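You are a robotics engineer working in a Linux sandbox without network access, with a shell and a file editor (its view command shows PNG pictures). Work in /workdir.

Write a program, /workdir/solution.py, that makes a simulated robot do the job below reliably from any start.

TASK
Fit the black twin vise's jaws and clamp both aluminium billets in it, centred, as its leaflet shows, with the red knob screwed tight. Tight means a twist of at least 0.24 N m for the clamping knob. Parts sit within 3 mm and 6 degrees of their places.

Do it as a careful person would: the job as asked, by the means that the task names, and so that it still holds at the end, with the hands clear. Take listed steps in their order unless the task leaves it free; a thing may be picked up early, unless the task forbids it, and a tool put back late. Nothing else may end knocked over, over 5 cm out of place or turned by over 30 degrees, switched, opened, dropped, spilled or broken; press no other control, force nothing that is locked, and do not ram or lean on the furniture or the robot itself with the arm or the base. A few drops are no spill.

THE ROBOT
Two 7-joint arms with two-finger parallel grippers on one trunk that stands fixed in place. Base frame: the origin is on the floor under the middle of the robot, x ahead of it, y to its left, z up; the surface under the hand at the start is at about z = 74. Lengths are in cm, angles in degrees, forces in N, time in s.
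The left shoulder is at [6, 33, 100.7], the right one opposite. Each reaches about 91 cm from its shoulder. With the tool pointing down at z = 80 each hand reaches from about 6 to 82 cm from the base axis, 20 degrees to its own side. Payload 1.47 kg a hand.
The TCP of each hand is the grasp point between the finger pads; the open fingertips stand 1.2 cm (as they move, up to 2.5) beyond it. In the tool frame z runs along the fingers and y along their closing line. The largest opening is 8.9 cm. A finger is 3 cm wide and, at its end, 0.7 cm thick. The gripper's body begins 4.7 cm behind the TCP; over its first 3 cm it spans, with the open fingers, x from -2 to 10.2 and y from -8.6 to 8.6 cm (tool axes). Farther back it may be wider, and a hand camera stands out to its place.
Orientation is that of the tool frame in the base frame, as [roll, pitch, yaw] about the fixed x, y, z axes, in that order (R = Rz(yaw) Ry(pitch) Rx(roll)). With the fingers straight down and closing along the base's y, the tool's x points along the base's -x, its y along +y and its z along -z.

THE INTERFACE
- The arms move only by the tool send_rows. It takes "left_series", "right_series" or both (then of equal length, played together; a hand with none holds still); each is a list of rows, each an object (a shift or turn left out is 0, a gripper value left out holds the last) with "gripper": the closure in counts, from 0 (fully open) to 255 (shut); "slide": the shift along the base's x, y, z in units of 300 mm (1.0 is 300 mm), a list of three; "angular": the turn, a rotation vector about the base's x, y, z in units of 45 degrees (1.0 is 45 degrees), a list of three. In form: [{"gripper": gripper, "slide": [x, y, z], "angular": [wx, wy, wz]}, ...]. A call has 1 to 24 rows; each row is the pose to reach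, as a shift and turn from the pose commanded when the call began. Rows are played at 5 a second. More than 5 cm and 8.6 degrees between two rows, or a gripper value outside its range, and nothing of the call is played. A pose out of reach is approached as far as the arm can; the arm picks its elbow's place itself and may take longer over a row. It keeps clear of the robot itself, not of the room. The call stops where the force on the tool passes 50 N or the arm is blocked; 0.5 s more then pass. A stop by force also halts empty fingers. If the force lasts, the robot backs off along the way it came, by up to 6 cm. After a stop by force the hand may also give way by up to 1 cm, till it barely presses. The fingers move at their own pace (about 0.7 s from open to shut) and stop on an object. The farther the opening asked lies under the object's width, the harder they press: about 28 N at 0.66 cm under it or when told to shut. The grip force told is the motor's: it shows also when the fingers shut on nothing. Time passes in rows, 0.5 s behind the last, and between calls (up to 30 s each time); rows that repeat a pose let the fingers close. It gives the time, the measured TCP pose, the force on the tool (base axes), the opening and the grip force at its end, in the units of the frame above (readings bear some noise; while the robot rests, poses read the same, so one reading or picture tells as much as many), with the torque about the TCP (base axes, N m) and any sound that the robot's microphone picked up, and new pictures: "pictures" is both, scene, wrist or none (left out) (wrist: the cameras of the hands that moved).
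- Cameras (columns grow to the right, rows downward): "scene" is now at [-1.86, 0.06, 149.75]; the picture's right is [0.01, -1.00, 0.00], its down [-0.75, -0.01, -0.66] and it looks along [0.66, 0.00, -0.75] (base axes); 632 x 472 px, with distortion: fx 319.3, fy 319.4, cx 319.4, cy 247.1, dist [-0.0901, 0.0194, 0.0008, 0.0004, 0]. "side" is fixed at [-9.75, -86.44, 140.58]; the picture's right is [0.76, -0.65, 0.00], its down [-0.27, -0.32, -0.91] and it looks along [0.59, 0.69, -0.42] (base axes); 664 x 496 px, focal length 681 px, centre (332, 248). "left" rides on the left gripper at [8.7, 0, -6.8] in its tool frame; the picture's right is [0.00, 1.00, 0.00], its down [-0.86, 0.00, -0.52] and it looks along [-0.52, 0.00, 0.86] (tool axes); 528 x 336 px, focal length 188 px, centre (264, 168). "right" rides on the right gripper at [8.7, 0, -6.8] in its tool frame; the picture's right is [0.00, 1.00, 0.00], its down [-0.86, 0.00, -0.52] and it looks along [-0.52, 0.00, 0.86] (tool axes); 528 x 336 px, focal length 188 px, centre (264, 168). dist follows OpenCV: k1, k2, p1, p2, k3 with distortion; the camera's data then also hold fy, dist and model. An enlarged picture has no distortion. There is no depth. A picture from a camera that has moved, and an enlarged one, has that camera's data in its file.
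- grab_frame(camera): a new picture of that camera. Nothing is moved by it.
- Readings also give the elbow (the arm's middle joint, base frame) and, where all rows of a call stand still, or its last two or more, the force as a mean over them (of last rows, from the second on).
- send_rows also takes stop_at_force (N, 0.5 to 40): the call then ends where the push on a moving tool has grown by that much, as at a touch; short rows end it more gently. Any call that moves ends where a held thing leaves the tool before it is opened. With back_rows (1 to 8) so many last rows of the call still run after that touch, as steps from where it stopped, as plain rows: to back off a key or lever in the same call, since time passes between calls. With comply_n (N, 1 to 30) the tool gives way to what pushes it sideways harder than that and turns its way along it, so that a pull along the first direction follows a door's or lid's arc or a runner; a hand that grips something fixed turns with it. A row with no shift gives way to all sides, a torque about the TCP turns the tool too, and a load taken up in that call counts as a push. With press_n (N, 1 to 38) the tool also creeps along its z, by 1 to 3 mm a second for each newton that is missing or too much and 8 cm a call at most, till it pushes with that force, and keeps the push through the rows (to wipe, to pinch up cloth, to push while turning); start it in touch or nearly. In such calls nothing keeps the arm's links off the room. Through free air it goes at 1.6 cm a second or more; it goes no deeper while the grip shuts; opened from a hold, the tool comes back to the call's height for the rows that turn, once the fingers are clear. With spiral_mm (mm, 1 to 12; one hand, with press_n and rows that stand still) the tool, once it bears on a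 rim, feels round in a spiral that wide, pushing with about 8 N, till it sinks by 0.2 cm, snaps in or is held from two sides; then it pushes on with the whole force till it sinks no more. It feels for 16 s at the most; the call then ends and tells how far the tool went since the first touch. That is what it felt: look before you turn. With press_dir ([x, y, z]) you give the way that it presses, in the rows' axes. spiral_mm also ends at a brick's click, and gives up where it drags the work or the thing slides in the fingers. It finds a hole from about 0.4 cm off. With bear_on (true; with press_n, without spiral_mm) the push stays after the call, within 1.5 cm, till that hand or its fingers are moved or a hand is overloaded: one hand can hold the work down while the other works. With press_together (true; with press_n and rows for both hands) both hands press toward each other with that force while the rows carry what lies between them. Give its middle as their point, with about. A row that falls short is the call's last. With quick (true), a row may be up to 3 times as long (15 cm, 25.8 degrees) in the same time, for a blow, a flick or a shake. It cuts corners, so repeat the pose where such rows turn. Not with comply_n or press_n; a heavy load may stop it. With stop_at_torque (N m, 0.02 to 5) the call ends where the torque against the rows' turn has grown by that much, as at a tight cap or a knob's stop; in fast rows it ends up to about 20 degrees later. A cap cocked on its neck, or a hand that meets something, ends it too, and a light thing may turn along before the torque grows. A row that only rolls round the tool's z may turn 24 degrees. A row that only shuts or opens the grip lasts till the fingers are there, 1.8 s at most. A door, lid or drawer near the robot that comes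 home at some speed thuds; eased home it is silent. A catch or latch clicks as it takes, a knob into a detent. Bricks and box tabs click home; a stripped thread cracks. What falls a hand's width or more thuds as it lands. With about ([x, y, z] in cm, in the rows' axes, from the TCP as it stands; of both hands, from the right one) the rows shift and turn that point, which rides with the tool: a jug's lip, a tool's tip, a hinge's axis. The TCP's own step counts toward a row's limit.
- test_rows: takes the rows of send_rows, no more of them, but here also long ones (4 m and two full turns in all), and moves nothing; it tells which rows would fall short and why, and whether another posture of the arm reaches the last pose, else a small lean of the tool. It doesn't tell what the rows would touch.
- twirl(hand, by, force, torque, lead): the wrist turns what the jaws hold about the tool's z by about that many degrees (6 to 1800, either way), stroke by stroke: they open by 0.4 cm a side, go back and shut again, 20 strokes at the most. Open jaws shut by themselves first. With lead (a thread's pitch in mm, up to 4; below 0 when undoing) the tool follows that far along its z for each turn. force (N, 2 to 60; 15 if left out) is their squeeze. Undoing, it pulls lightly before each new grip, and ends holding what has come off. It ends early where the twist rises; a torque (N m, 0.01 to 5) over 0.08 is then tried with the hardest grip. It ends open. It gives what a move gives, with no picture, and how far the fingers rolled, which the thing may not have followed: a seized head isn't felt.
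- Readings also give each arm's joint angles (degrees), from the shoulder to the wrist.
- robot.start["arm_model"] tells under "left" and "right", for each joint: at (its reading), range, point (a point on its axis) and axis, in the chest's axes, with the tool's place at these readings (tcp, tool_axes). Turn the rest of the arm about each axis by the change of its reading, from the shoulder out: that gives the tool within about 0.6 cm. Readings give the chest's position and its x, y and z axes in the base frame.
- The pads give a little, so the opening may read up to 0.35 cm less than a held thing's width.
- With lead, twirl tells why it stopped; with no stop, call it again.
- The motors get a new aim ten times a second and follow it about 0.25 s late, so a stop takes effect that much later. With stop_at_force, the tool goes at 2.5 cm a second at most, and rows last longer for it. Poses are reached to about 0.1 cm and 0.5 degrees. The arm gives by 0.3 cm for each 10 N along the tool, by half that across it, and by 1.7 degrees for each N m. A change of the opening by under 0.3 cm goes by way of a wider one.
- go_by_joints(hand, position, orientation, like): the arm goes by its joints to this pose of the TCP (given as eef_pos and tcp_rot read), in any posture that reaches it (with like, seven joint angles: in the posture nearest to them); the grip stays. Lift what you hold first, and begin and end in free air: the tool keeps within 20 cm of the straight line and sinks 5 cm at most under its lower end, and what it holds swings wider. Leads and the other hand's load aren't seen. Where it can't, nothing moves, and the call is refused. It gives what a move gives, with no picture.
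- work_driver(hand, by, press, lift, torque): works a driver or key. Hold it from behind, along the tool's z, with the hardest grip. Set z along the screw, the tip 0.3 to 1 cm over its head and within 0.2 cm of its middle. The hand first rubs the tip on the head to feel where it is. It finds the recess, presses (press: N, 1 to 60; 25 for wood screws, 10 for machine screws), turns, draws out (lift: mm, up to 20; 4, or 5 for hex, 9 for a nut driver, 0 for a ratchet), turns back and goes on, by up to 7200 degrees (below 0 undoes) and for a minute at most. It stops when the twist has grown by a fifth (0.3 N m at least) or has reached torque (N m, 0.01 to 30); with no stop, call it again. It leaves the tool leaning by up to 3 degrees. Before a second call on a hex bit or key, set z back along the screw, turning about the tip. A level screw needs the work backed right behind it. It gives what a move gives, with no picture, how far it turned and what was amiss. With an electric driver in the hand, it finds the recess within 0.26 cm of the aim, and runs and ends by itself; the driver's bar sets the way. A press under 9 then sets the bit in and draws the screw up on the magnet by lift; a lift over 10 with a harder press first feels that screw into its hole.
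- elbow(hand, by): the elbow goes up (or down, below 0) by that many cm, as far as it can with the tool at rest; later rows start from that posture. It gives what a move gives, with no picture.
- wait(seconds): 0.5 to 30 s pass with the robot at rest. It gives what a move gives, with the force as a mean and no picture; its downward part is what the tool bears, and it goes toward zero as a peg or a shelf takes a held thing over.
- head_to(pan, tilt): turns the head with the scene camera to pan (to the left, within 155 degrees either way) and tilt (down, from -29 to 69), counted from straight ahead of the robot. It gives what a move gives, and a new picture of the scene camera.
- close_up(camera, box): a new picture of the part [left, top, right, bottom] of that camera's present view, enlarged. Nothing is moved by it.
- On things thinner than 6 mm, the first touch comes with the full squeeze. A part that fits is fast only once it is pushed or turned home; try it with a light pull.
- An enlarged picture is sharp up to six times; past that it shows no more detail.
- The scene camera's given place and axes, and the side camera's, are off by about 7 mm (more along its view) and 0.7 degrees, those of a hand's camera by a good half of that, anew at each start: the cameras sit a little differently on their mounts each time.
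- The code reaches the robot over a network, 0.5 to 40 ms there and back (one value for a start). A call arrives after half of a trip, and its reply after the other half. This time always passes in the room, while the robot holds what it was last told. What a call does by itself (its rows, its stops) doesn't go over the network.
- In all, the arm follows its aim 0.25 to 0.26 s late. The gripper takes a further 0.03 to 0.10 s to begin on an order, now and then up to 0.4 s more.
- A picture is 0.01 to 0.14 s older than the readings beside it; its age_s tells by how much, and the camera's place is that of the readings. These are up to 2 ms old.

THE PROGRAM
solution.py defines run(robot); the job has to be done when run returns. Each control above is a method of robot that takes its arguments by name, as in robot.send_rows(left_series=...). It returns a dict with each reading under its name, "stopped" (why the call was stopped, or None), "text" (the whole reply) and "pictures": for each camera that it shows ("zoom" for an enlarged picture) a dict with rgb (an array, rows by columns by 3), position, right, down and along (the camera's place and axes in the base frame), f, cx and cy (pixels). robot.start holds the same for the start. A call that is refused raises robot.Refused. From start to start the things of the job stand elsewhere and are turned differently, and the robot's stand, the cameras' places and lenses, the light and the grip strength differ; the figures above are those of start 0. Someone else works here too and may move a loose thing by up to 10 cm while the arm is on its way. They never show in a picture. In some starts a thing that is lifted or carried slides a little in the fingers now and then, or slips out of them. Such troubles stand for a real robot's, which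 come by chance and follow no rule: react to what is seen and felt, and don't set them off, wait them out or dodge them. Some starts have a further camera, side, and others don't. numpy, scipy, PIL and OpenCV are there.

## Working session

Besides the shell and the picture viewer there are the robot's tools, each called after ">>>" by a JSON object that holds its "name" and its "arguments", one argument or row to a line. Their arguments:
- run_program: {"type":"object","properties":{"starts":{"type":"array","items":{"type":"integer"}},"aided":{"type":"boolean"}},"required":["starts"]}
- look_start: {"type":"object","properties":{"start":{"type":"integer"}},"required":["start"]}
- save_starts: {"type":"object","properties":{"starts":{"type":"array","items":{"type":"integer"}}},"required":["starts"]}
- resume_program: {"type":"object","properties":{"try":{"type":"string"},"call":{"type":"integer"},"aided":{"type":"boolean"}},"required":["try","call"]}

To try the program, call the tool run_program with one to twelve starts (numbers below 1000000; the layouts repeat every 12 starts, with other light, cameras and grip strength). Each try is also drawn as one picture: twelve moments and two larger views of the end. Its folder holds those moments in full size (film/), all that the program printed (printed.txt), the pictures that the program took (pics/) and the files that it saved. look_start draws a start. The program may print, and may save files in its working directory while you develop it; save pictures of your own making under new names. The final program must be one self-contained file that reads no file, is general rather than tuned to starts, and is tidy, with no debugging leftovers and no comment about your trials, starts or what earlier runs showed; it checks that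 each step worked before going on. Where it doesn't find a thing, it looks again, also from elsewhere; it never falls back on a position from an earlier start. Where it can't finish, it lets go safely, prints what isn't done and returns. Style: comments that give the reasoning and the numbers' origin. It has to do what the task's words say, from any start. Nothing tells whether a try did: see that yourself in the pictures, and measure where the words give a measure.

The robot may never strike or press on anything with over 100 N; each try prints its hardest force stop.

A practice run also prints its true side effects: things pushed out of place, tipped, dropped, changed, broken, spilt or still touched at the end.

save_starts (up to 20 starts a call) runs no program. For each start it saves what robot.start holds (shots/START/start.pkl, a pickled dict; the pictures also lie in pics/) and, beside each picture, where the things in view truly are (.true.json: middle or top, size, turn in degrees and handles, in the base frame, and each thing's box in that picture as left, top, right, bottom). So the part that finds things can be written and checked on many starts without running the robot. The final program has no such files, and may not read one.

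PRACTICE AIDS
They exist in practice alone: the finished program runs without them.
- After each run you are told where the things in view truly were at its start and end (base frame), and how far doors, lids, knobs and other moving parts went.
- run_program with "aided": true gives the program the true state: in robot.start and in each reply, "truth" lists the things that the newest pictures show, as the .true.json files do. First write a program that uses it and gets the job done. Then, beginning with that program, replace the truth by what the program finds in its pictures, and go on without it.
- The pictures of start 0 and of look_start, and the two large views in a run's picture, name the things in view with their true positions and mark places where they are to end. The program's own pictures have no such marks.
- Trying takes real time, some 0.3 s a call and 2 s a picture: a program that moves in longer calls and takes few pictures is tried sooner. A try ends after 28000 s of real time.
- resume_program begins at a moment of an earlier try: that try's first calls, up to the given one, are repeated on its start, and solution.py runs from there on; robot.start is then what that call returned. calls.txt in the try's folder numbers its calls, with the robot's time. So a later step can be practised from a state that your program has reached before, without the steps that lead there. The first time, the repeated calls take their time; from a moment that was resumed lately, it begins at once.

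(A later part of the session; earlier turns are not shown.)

View /workdir/v/leaflet.png

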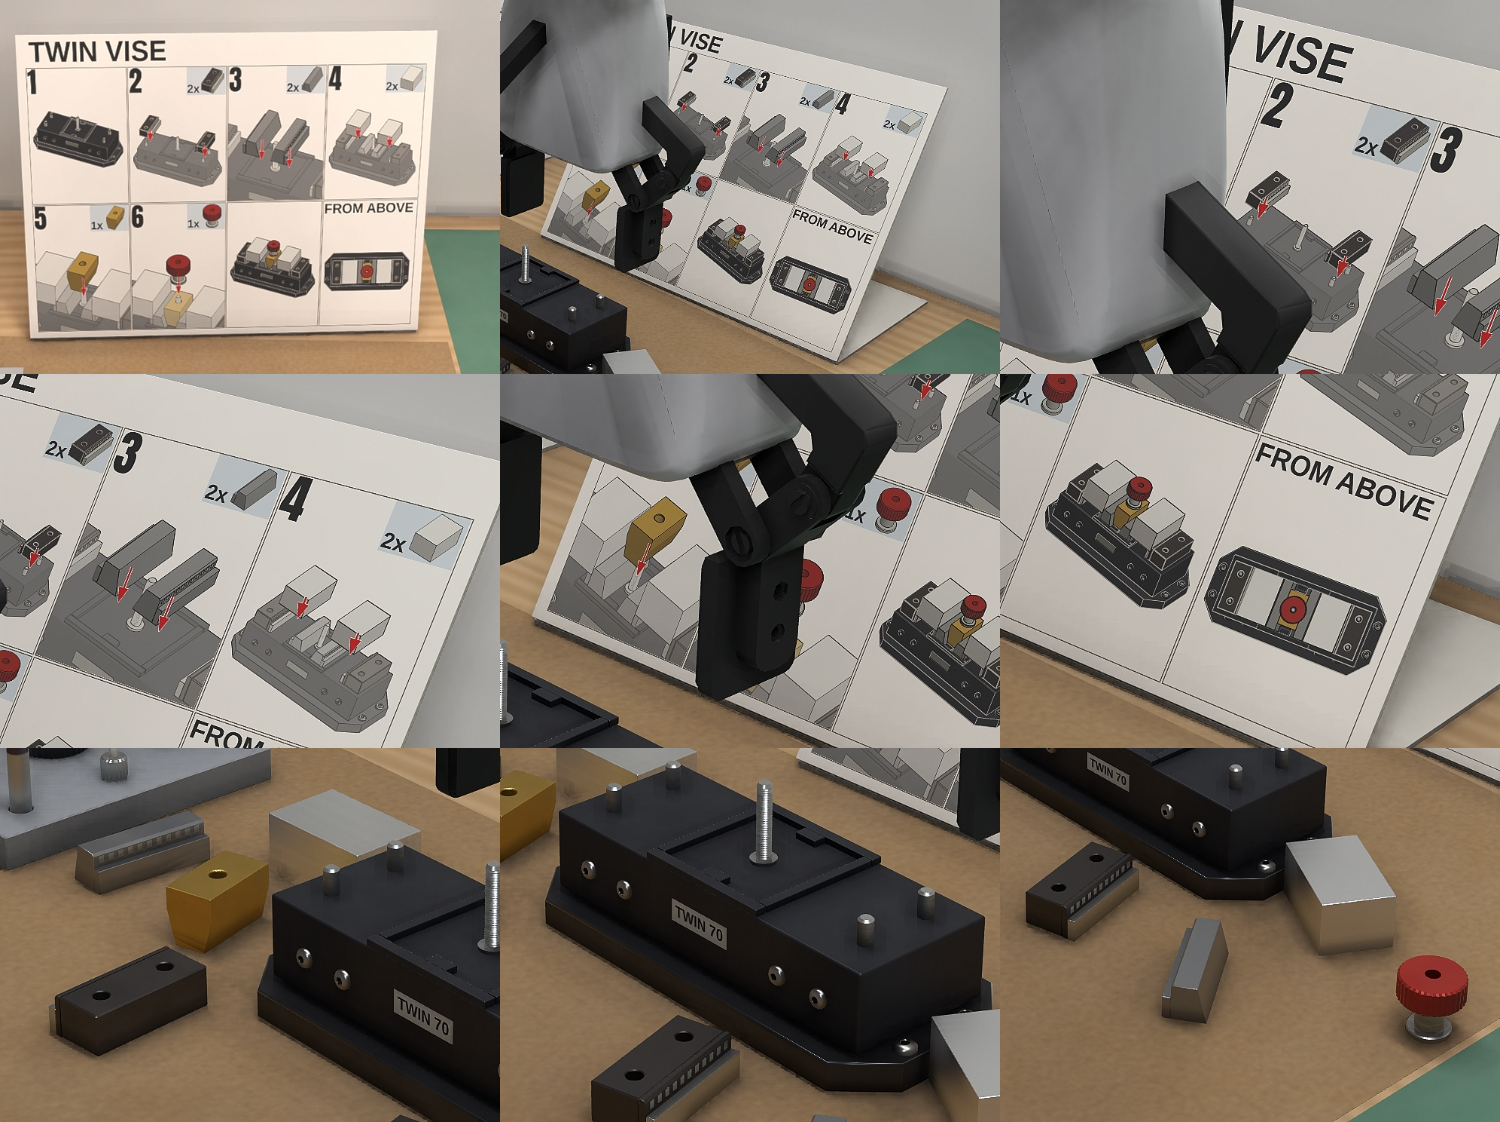

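>>> {"name": "run_program", "arguments": {
  "starts": [402000,402001,402002,402003,402004,402005,402006,402007,402008,402009,402010,402011]
}}

```text
start 402000: the program ran to its end; ended at 591 s after 371 calls; force stops 0; side effects: none; picture: runs/035_start402000/film.png
truly, at the start (base frame, cm): fixed jaw middle [57.7, 11.4, 75.1], turned -85.0 degrees; sliding jaw middle [67.8, 24.0, 75.1], turned -93.0 degrees; aluminium billet middle [75.0, 15.9, 75.7], turned 1.0 degrees; fixed jaw middle [56.5, -9.0, 75.1], turned 105.0 degrees; sliding jaw middle [56.0, -19.3, 75.1], turned 125.0 degrees; aluminium billet middle [67.0, -20.0, 75.7], turned -29.0 degrees; brass wedge middle [66.6, 15.8, 75.6], turned -74.0 degrees; clamping knob middle [62.7, -30.6, 75.8], turned -90.0 degrees
truly, at the end (base frame, cm): fixed jaw middle [68.0, 5.7, 81.1], turned 90.0 degrees; sliding jaw middle [68.0, -0.9, 81.1], turned 90.0 degrees; aluminium billet middle [68.0, 2.1, 83.1], turned -90.0 degrees; fixed jaw middle [68.0, -11.7, 81.1], turned -90.0 degrees; sliding jaw middle [68.0, -5.2, 81.1], turned -90.0 degrees; aluminium billet middle [68.1, -8.2, 83.1], turned 90.0 degrees; brass wedge middle [68.0, -3.0, 81.8], turned -90.0 degrees; clamping knob middle [68.0, -3.0, 85.2], turned -161.0 degrees; collet chuck middle [67.5, 69.5, 80.9], turned -50.0 degrees; gold collet middle [64.9, 37.0, 76.0], turned -90.0 degrees; twist drill middle [64.9, 31.0, 79.2], turned -90.0 degrees
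Setback: the fingers did not close on the clamping knob as they should
Done: all eight parts are in their places and the knob is tight.

start 402001: the program ran to its end; ended at 729 s after 506 calls; force stops 0; side effects: none; picture: runs/035_start402001/film.png
truly, at the start (base frame, cm): fixed jaw middle [55.8, 5.5, 75.1], turned -106.0 degrees; sliding jaw middle [55.8, 15.3, 75.1], turned -102.0 degrees; aluminium billet middle [75.3, 16.5, 75.7], turned 30.0 degrees; fixed jaw middle [62.5, -20.5, 75.1], turned 89.0 degrees; sliding jaw middle [74.4, -23.3, 75.1], turned 88.0 degrees; aluminium billet middle [80.0, -11.2, 75.7], turned 5.0 degrees; brass wedge middle [66.4, 14.2, 75.6], turned -112.0 degrees; clamping knob middle [81.2, -29.6, 75.8], turned -76.0 degrees
truly, at the end (base frame, cm): fixed jaw middle [68.0, 5.7, 81.1], turned 90.0 degrees; sliding jaw middle [68.0, -0.8, 81.1], turned 90.0 degrees; aluminium billet middle [68.1, 2.2, 83.1], turned -90.0 degrees; fixed jaw middle [68.0, -11.7, 81.1], turned -90.0 degrees; sliding jaw middle [68.0, -5.1, 81.1], turned -90.0 degrees; aluminium billet middle [67.9, -8.1, 83.1], turned 90.0 degrees; brass wedge middle [67.9, -3.0, 81.8], turned -90.0 degrees; clamping knob middle [68.0, -3.0, 85.2], turned 165.0 degrees; collet chuck middle [67.5, 69.5, 80.9], turned -50.0 degrees; gold collet middle [64.9, 37.0, 76.0], turned -90.0 degrees; twist drill middle [64.9, 31.0, 79.2], turned -90.0 degrees
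Setback: the left arm stopped: stopped in row 9 (left hand): the held thing left the tool; the commanded pose is now the measured one
Setback: the right arm stopped: stopped in row 3 (right hand): the held thing left the tool; the commanded pose is now the measured one
Done: all eight parts are in their places and the knob is tight.

start 402002: the program ran to its end; ended at 545 s after 376 calls; force stops 0; side effects: none; picture: runs/035_start402002/film.png
truly, at the start (base frame, cm): fixed jaw middle [60.6, 11.2, 75.1], turned -68.0 degrees; sliding jaw middle [59.9, 22.2, 75.1], turned -97.0 degrees; aluminium billet middle [70.4, 13.5, 75.7], turned -9.0 degrees; fixed jaw middle [58.6, -20.7, 75.1], turned 102.0 degrees; sliding jaw middle [72.8, -21.5, 75.1], turned 90.0 degrees; aluminium billet middle [76.0, -14.9, 75.7], turned -2.0 degrees; brass wedge middle [78.9, 26.1, 75.6], turned -78.0 degrees; clamping knob middle [70.2, -30.7, 75.8], turned -122.0 degrees
truly, at the end (base frame, cm): fixed jaw middle [68.0, 5.7, 81.1], turned 90.0 degrees; sliding jaw middle [68.0, -0.9, 81.1], turned 90.0 degrees; aluminium billet middle [68.1, 2.2, 83.1], turned 90.0 degrees; fixed jaw middle [68.0, -11.7, 81.1], turned -90.0 degrees; sliding jaw middle [68.0, -5.2, 81.1], turned -90.0 degrees; aluminium billet middle [68.1, -8.2, 83.1], turned 90.0 degrees; brass wedge middle [68.0, -3.0, 81.8], turned -90.0 degrees; clamping knob middle [68.0, -3.0, 85.2], turned -124.0 degrees; collet chuck middle [67.5, 69.5, 80.9], turned -50.0 degrees; gold collet middle [64.9, 37.0, 76.0], turned -90.0 degrees
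Done: all eight parts are in their places and the knob is tight.

start 402003: the program ran to its end; ended at 582 s after 386 calls; force stops 0; side effects: none; picture: runs/035_start402003/film.png
truly, at the start (base frame, cm): fixed jaw middle [57.7, 2.7, 75.1], turned -116.0 degrees; sliding jaw middle [53.1, 15.4, 75.1], turned -72.0 degrees; aluminium billet middle [78.7, 13.8, 75.7], turned -27.0 degrees; fixed jaw middle [61.9, -21.9, 75.1], turned 97.0 degrees; sliding jaw middle [57.3, -30.2, 75.1], turned 99.0 degrees; aluminium billet middle [75.5, -21.1, 75.7], turned -22.0 degrees; brass wedge middle [68.4, 12.2, 75.6], turned -99.0 degrees; clamping knob middle [76.8, -30.4, 75.8], turned -109.0 degrees; twist drill middle [64.9, 31.0, 79.2], turned -90.0 degrees; gold collet middle [64.9, 37.0, 76.0], turned -90.0 degrees; ruby stylus middle [71.1, 31.0, 78.6], turned -90.0 degrees
truly, at the end (base frame, cm): fixed jaw middle [68.0, 5.7, 81.1], turned 90.0 degrees; sliding jaw middle [68.0, -0.9, 81.1], turned 90.0 degrees; aluminium billet middle [68.1, 2.1, 83.1], turned -90.0 degrees; fixed jaw middle [68.0, -11.7, 81.1], turned -90.0 degrees; sliding jaw middle [68.0, -5.2, 81.1], turned -90.0 degrees; aluminium billet middle [68.0, -8.2, 83.1], turned 90.0 degrees; brass wedge middle [68.0, -3.0, 81.8], turned -90.0 degrees; clamping knob middle [68.0, -3.0, 85.2], turned -139.0 degrees; collet chuck middle [67.5, 69.5, 80.9], turned -50.0 degrees; gold collet middle [64.9, 37.0, 76.0], turned -90.0 degrees
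Done: all eight parts are in their places and the knob is tight.

start 402004: the program ran to its end; ended at 570 s after 388 calls; force stops 0; side effects: none; picture: runs/035_start402004/film.png
truly, at the start (base frame, cm): fixed jaw middle [56.7, 11.5, 75.1], turned -87.0 degrees; sliding jaw middle [70.0, 22.7, 75.1], turned -59.0 degrees; aluminium billet middle [75.2, 14.2, 75.7], turned 19.0 degrees; fixed jaw middle [57.3, -16.3, 75.1], turned 64.0 degrees; sliding jaw middle [69.3, -21.7, 75.1], turned 116.0 degrees; aluminium billet middle [78.8, -20.9, 75.7], turned 34.0 degrees; brass wedge middle [66.1, 11.6, 75.6], turned -83.0 degrees; clamping knob middle [71.6, -30.4, 75.8], turned -93.0 degrees
truly, at the end (base frame, cm): fixed jaw middle [68.0, 5.7, 81.1], turned 90.0 degrees; sliding jaw middle [68.0, -0.9, 81.1], turned 90.0 degrees; aluminium billet middle [67.9, 2.2, 83.1], turned -90.0 degrees; fixed jaw middle [68.0, -11.7, 81.1], turned -90.0 degrees; sliding jaw middle [68.0, -5.2, 81.1], turned -90.0 degrees; aluminium billet middle [68.1, -8.2, 83.1], turned 90.0 degrees; brass wedge middle [68.1, -3.0, 81.8], turned -90.0 degrees; clamping knob middle [68.0, -3.0, 85.2], turned -130.0 degrees; collet chuck middle [67.5, 69.5, 80.9], turned -50.0 degrees; gold collet middle [64.9, 37.0, 76.0], turned -90.0 degrees
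Setback: the aluminium billet is not where it was seen
Done: all eight parts are in their places and the knob is tight.

start 402005: the program ran to its end; ended at 680 s after 429 calls; force stops 0; side effects: none; picture: runs/035_start402005/film.png
truly, at the start (base frame, cm): fixed jaw middle [64.2, 14.6, 75.1], turned -85.0 degrees; sliding jaw middle [53.0, 9.9, 75.1], turned -80.0 degrees; aluminium billet middle [74.0, 13.6, 75.7], turned 25.0 degrees; fixed jaw middle [62.8, -16.5, 75.1], turned 54.0 degrees; sliding jaw middle [54.6, -29.0, 75.1], turned 116.0 degrees; aluminium billet middle [79.2, -17.9, 75.7], turned 4.0 degrees; brass wedge middle [74.6, 25.0, 75.6], turned -88.0 degrees; clamping knob middle [72.7, -28.5, 75.8], turned -66.0 degrees; twist drill middle [64.9, 31.0, 79.2], turned -90.0 degrees; gold collet middle [64.9, 37.0, 76.0], turned -90.0 degrees
truly, at the end (base frame, cm): fixed jaw middle [68.0, 5.7, 81.1], turned 90.0 degrees; sliding jaw middle [68.0, -0.9, 81.1], turned 90.0 degrees; aluminium billet middle [68.0, 2.1, 83.1], turned -90.0 degrees; fixed jaw middle [68.0, -11.7, 81.1], turned -90.0 degrees; sliding jaw middle [68.0, -5.1, 81.1], turned -90.0 degrees; aluminium billet middle [68.1, -8.2, 83.1], turned -90.0 degrees; brass wedge middle [68.0, -3.0, 81.8], turned -90.0 degrees; clamping knob middle [68.0, -3.0, 85.2], turned -159.0 degrees; collet chuck middle [67.5, 69.5, 80.9], turned -50.0 degrees; gold collet middle [64.9, 37.0, 76.0], turned -90.0 degrees
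Setback: the fingers did not close on the sliding jaw as they should
Setback: the sliding jaw did not come along
Done: all eight parts are in their places and the knob is tight.

start 402006: the program ran to its end; ended at 590 s after 401 calls; force stops 0; side effects: none; picture: runs/035_start402006/film.png
truly, at the start (base frame, cm): fixed jaw middle [55.0, 8.3, 75.1], turned -87.0 degrees; sliding jaw middle [54.1, 21.2, 75.1], turned -61.0 degrees; aluminium billet middle [73.5, 12.5, 75.7], turned 24.0 degrees; fixed jaw middle [55.0, -13.2, 75.1], turned 128.0 degrees; sliding jaw middle [72.9, -20.9, 75.1], turned 59.0 degrees; aluminium billet middle [82.4, -13.9, 75.7], turned -5.0 degrees; brass wedge middle [75.5, 24.8, 75.6], turned -78.0 degrees; clamping knob middle [63.1, -23.7, 75.8], turned -82.0 degrees
truly, at the end (base frame, cm): fixed jaw middle [68.0, 5.7, 81.1], turned 90.0 degrees; sliding jaw middle [68.0, -0.9, 81.1], turned 90.0 degrees; aluminium billet middle [68.1, 2.2, 83.1], turned -90.0 degrees; fixed jaw middle [68.0, -11.7, 81.1], turned -90.0 degrees; sliding jaw middle [68.0, -5.1, 81.1], turned -90.0 degrees; aluminium billet middle [68.0, -8.2, 83.1], turned 90.0 degrees; brass wedge middle [68.0, -3.0, 81.8], turned 90.0 degrees; clamping knob middle [68.0, -3.0, 85.2], turned -84.0 degrees; collet chuck middle [67.5, 69.5, 80.9], turned -50.0 degrees; gold collet middle [64.9, 37.0, 76.0], turned -90.0 degrees
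Setback: the fixed jaw is not where it was seen
Done: all eight parts are in their places and the knob is tight.

start 402007: the program ran to its end; ended at 633 s after 423 calls; force stops 0; side effects: none; picture: runs/035_start402007/film.png
truly, at the start (base frame, cm): fixed jaw middle [59.5, 12.1, 75.1], turned -76.0 degrees; sliding jaw middle [64.7, 20.8, 75.1], turned -73.0 degrees; aluminium billet middle [74.1, 13.2, 75.7], turned -7.0 degrees; fixed jaw middle [52.2, -16.2, 75.1], turned 76.0 degrees; sliding jaw middle [77.3, -20.4, 75.1], turned 108.0 degrees; aluminium billet middle [79.6, -10.7, 75.7], turned 29.0 degrees; brass wedge middle [75.8, 23.1, 75.6], turned -92.0 degrees; clamping knob middle [67.1, -23.5, 75.8], turned -81.0 degrees; twist drill middle [64.9, 31.0, 79.2], turned -90.0 degrees
truly, at the end (base frame, cm): fixed jaw middle [68.0, 5.7, 81.1], turned 90.0 degrees; sliding jaw middle [68.0, -0.9, 81.1], turned 90.0 degrees; aluminium billet middle [68.0, 2.1, 83.1], turned 90.0 degrees; fixed jaw middle [68.0, -11.7, 81.1], turned -90.0 degrees; sliding jaw middle [68.0, -5.2, 81.1], turned -90.0 degrees; aluminium billet middle [68.0, -8.2, 83.1], turned 90.0 degrees; brass wedge middle [68.1, -3.0, 81.8], turned -90.0 degrees; clamping knob middle [68.0, -3.0, 85.2], turned -91.0 degrees; collet chuck middle [67.5, 69.5, 80.9], turned -50.0 degrees; gold collet middle [64.9, 37.0, 76.0], turned -90.0 degrees; twist drill middle [64.9, 31.0, 79.2], turned -90.0 degrees
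Setback: the fingers did not close on the fixed jaw as they should
Done: all eight parts are in their places and the knob is tight.

start 402008: the program ran to its end; ended at 773 s after 626 calls; force stops 0; side effects: none; picture: runs/035_start402008/film.png
truly, at the start (base frame, cm): fixed jaw middle [61.8, 12.8, 75.1], turned -67.0 degrees; sliding jaw middle [67.5, 24.3, 75.1], turned -130.0 degrees; aluminium billet middle [75.3, 14.2, 75.7], turned -28.0 degrees; fixed jaw middle [67.4, -21.5, 75.1], turned 97.0 degrees; sliding jaw middle [58.3, -15.1, 75.1], turned 87.0 degrees; aluminium billet middle [77.6, -21.6, 75.7], turned 23.0 degrees; brass wedge middle [76.8, 21.8, 75.6], turned -86.0 degrees; clamping knob middle [86.6, -24.6, 75.8], turned -98.0 degrees; twist drill middle [64.9, 31.0, 79.2], turned -90.0 degrees; gold collet middle [64.9, 37.0, 76.0], turned -90.0 degrees; ruby stylus middle [71.1, 31.0, 78.6], turned -90.0 degrees; collet nut middle [71.1, 36.8, 77.1], turned -90.0 degrees
truly, at the end (base frame, cm): fixed jaw middle [68.0, 5.7, 81.1], turned 90.0 degrees; sliding jaw middle [68.0, -0.9, 81.1], turned 90.0 degrees; aluminium billet middle [68.0, 2.1, 83.1], turned -90.0 degrees; fixed jaw middle [68.0, -11.7, 81.1], turned -90.0 degrees; sliding jaw middle [68.0, -5.2, 81.1], turned -90.0 degrees; aluminium billet middle [67.9, -8.2, 83.1], turned 90.0 degrees; brass wedge middle [68.1, -3.0, 81.8], turned -90.0 degrees; clamping knob middle [68.0, -3.0, 85.2], turned 154.0 degrees; collet chuck middle [67.5, 69.5, 80.9], turned -50.0 degrees; gold collet middle [64.9, 37.0, 76.0], turned -90.0 degrees
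Setback: the sliding jaw did not come along
Setback: the aluminium billet did not come along
Done: all eight parts are in their places and the knob is tight.

start 402009: the program ran to its end; ended at 752 s after 469 calls; force stops 0; side effects: none; picture: runs/035_start402009/film.png
truly, at the start (base frame, cm): fixed jaw middle [57.9, 5.1, 75.1], turned -112.0 degrees; sliding jaw middle [60.3, 19.0, 75.1], turned -94.0 degrees; aluminium billet middle [77.5, 15.0, 75.7], turned 21.0 degrees; fixed jaw middle [58.1, -14.7, 75.1], turned 121.0 degrees; sliding jaw middle [64.7, -26.6, 75.1], turned 111.0 degrees; aluminium billet middle [77.8, -22.1, 75.7], turned -1.0 degrees; brass wedge middle [64.4, 12.2, 75.6], turned -106.0 degrees; clamping knob middle [76.3, -30.6, 75.8], turned -126.0 degrees; twist drill middle [64.9, 31.0, 79.2], turned -90.0 degrees; gold collet middle [64.9, 37.0, 76.0], turned -90.0 degrees; ruby stylus middle [71.1, 31.0, 78.6], turned -90.0 degrees; collet nut middle [71.1, 36.8, 77.1], turned -90.0 degrees
truly, at the end (base frame, cm): fixed jaw middle [68.0, -11.7, 81.1], turned -90.0 degrees; sliding jaw middle [68.0, -0.8, 81.1], turned 90.0 degrees; aluminium billet middle [68.1, 2.2, 83.1], turned -90.0 degrees; fixed jaw middle [68.0, 5.7, 81.1], turned 90.0 degrees; sliding jaw middle [68.0, -5.2, 81.1], turned -90.0 degrees; aluminium billet middle [68.0, -8.2, 83.1], turned 90.0 degrees; brass wedge middle [67.9, -3.0, 81.8], turned -90.0 degrees; clamping knob middle [68.0, -3.0, 85.2], turned -84.0 degrees; collet chuck middle [67.5, 69.5, 80.9], turned -50.0 degrees; gold collet middle [64.9, 37.0, 76.0], turned -90.0 degrees
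Setback: the left arm stopped: stopped in row 3 (left hand): the held thing left the tool; the commanded pose is now the measured one
Setback: the right arm stopped: stopped in row 9 (right hand): the held thing left the tool; the commanded pose is now the measured one
Done: all eight parts are in their places and the knob is tight.

start 402010: the program ran to its end; ended at 584 s after 382 calls; force stops 0; side effects: none; picture: runs/035_start402010/film.png
truly, at the start (base frame, cm): fixed jaw middle [59.9, 12.5, 75.1], turned -77.0 degrees; sliding jaw middle [60.5, 22.2, 75.1], turned -63.0 degrees; aluminium billet middle [79.0, 15.7, 75.7], turned -5.0 degrees; fixed jaw middle [55.7, -14.4, 75.1], turned 111.0 degrees; sliding jaw middle [62.9, -29.0, 75.1], turned 124.0 degrees; aluminium billet middle [72.5, -19.4, 75.7], turned -33.0 degrees; brass wedge middle [74.0, 24.9, 75.6], turned -108.0 degrees; clamping knob middle [74.6, -29.9, 75.8], turned -80.0 degrees
truly, at the end (base frame, cm): fixed jaw middle [68.0, 5.7, 81.1], turned 90.0 degrees; sliding jaw middle [68.0, -0.9, 81.1], turned 90.0 degrees; aluminium billet middle [68.1, 2.2, 83.1], turned -90.0 degrees; fixed jaw middle [68.0, -11.7, 81.1], turned -90.0 degrees; sliding jaw middle [68.0, -5.1, 81.1], turned -90.0 degrees; aluminium billet middle [68.1, -8.2, 83.1], turned 90.0 degrees; brass wedge middle [68.0, -3.0, 81.8], turned -90.0 degrees; clamping knob middle [68.0, -3.0, 85.2], turned -72.0 degrees; collet chuck middle [67.5, 69.5, 80.9], turned -50.0 degrees; gold collet middle [64.9, 37.0, 76.0], turned -90.0 degrees
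Done: all eight parts are in their places and the knob is tight.

start 402011: the program ran to its end; ended at 568 s after 460 calls; force stops 0; side effects: none; picture: runs/035_start402011/film.png
truly, at the start (base frame, cm): fixed jaw middle [54.4, 8.8, 75.1], turned -59.0 degrees; sliding jaw middle [71.5, 24.6, 75.1], turned -81.0 degrees; aluminium billet middle [74.7, 11.3, 75.7], turned 26.0 degrees; fixed jaw middle [58.2, -19.4, 75.1], turned 81.0 degrees; sliding jaw middle [60.9, -27.8, 75.1], turned 80.0 degrees; aluminium billet middle [75.7, -18.3, 75.7], turned -31.0 degrees; brass wedge middle [63.5, 11.9, 75.6], turned -78.0 degrees; clamping knob middle [86.9, -28.6, 75.8], turned -128.0 degrees
truly, at the end (base frame, cm): fixed jaw middle [68.0, 5.7, 81.1], turned 90.0 degrees; sliding jaw middle [68.0, -0.9, 81.1], turned 90.0 degrees; aluminium billet middle [68.1, 2.2, 83.1], turned -90.0 degrees; fixed jaw middle [68.0, -11.7, 81.1], turned -90.0 degrees; sliding jaw middle [68.0, -5.1, 81.1], turned -90.0 degrees; aluminium billet middle [68.0, -8.2, 83.1], turned -90.0 degrees; brass wedge middle [67.9, -3.0, 81.8], turned -90.0 degrees; clamping knob middle [68.0, -3.0, 85.2], turned -152.0 degrees; collet chuck middle [67.5, 69.5, 80.9], turned -50.0 degrees; gold collet middle [64.9, 37.0, 76.0], turned -90.0 degrees; twist drill middle [64.9, 31.0, 79.2], turned -90.0 degrees
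Done: all eight parts are in their places and the knob is tight.
```

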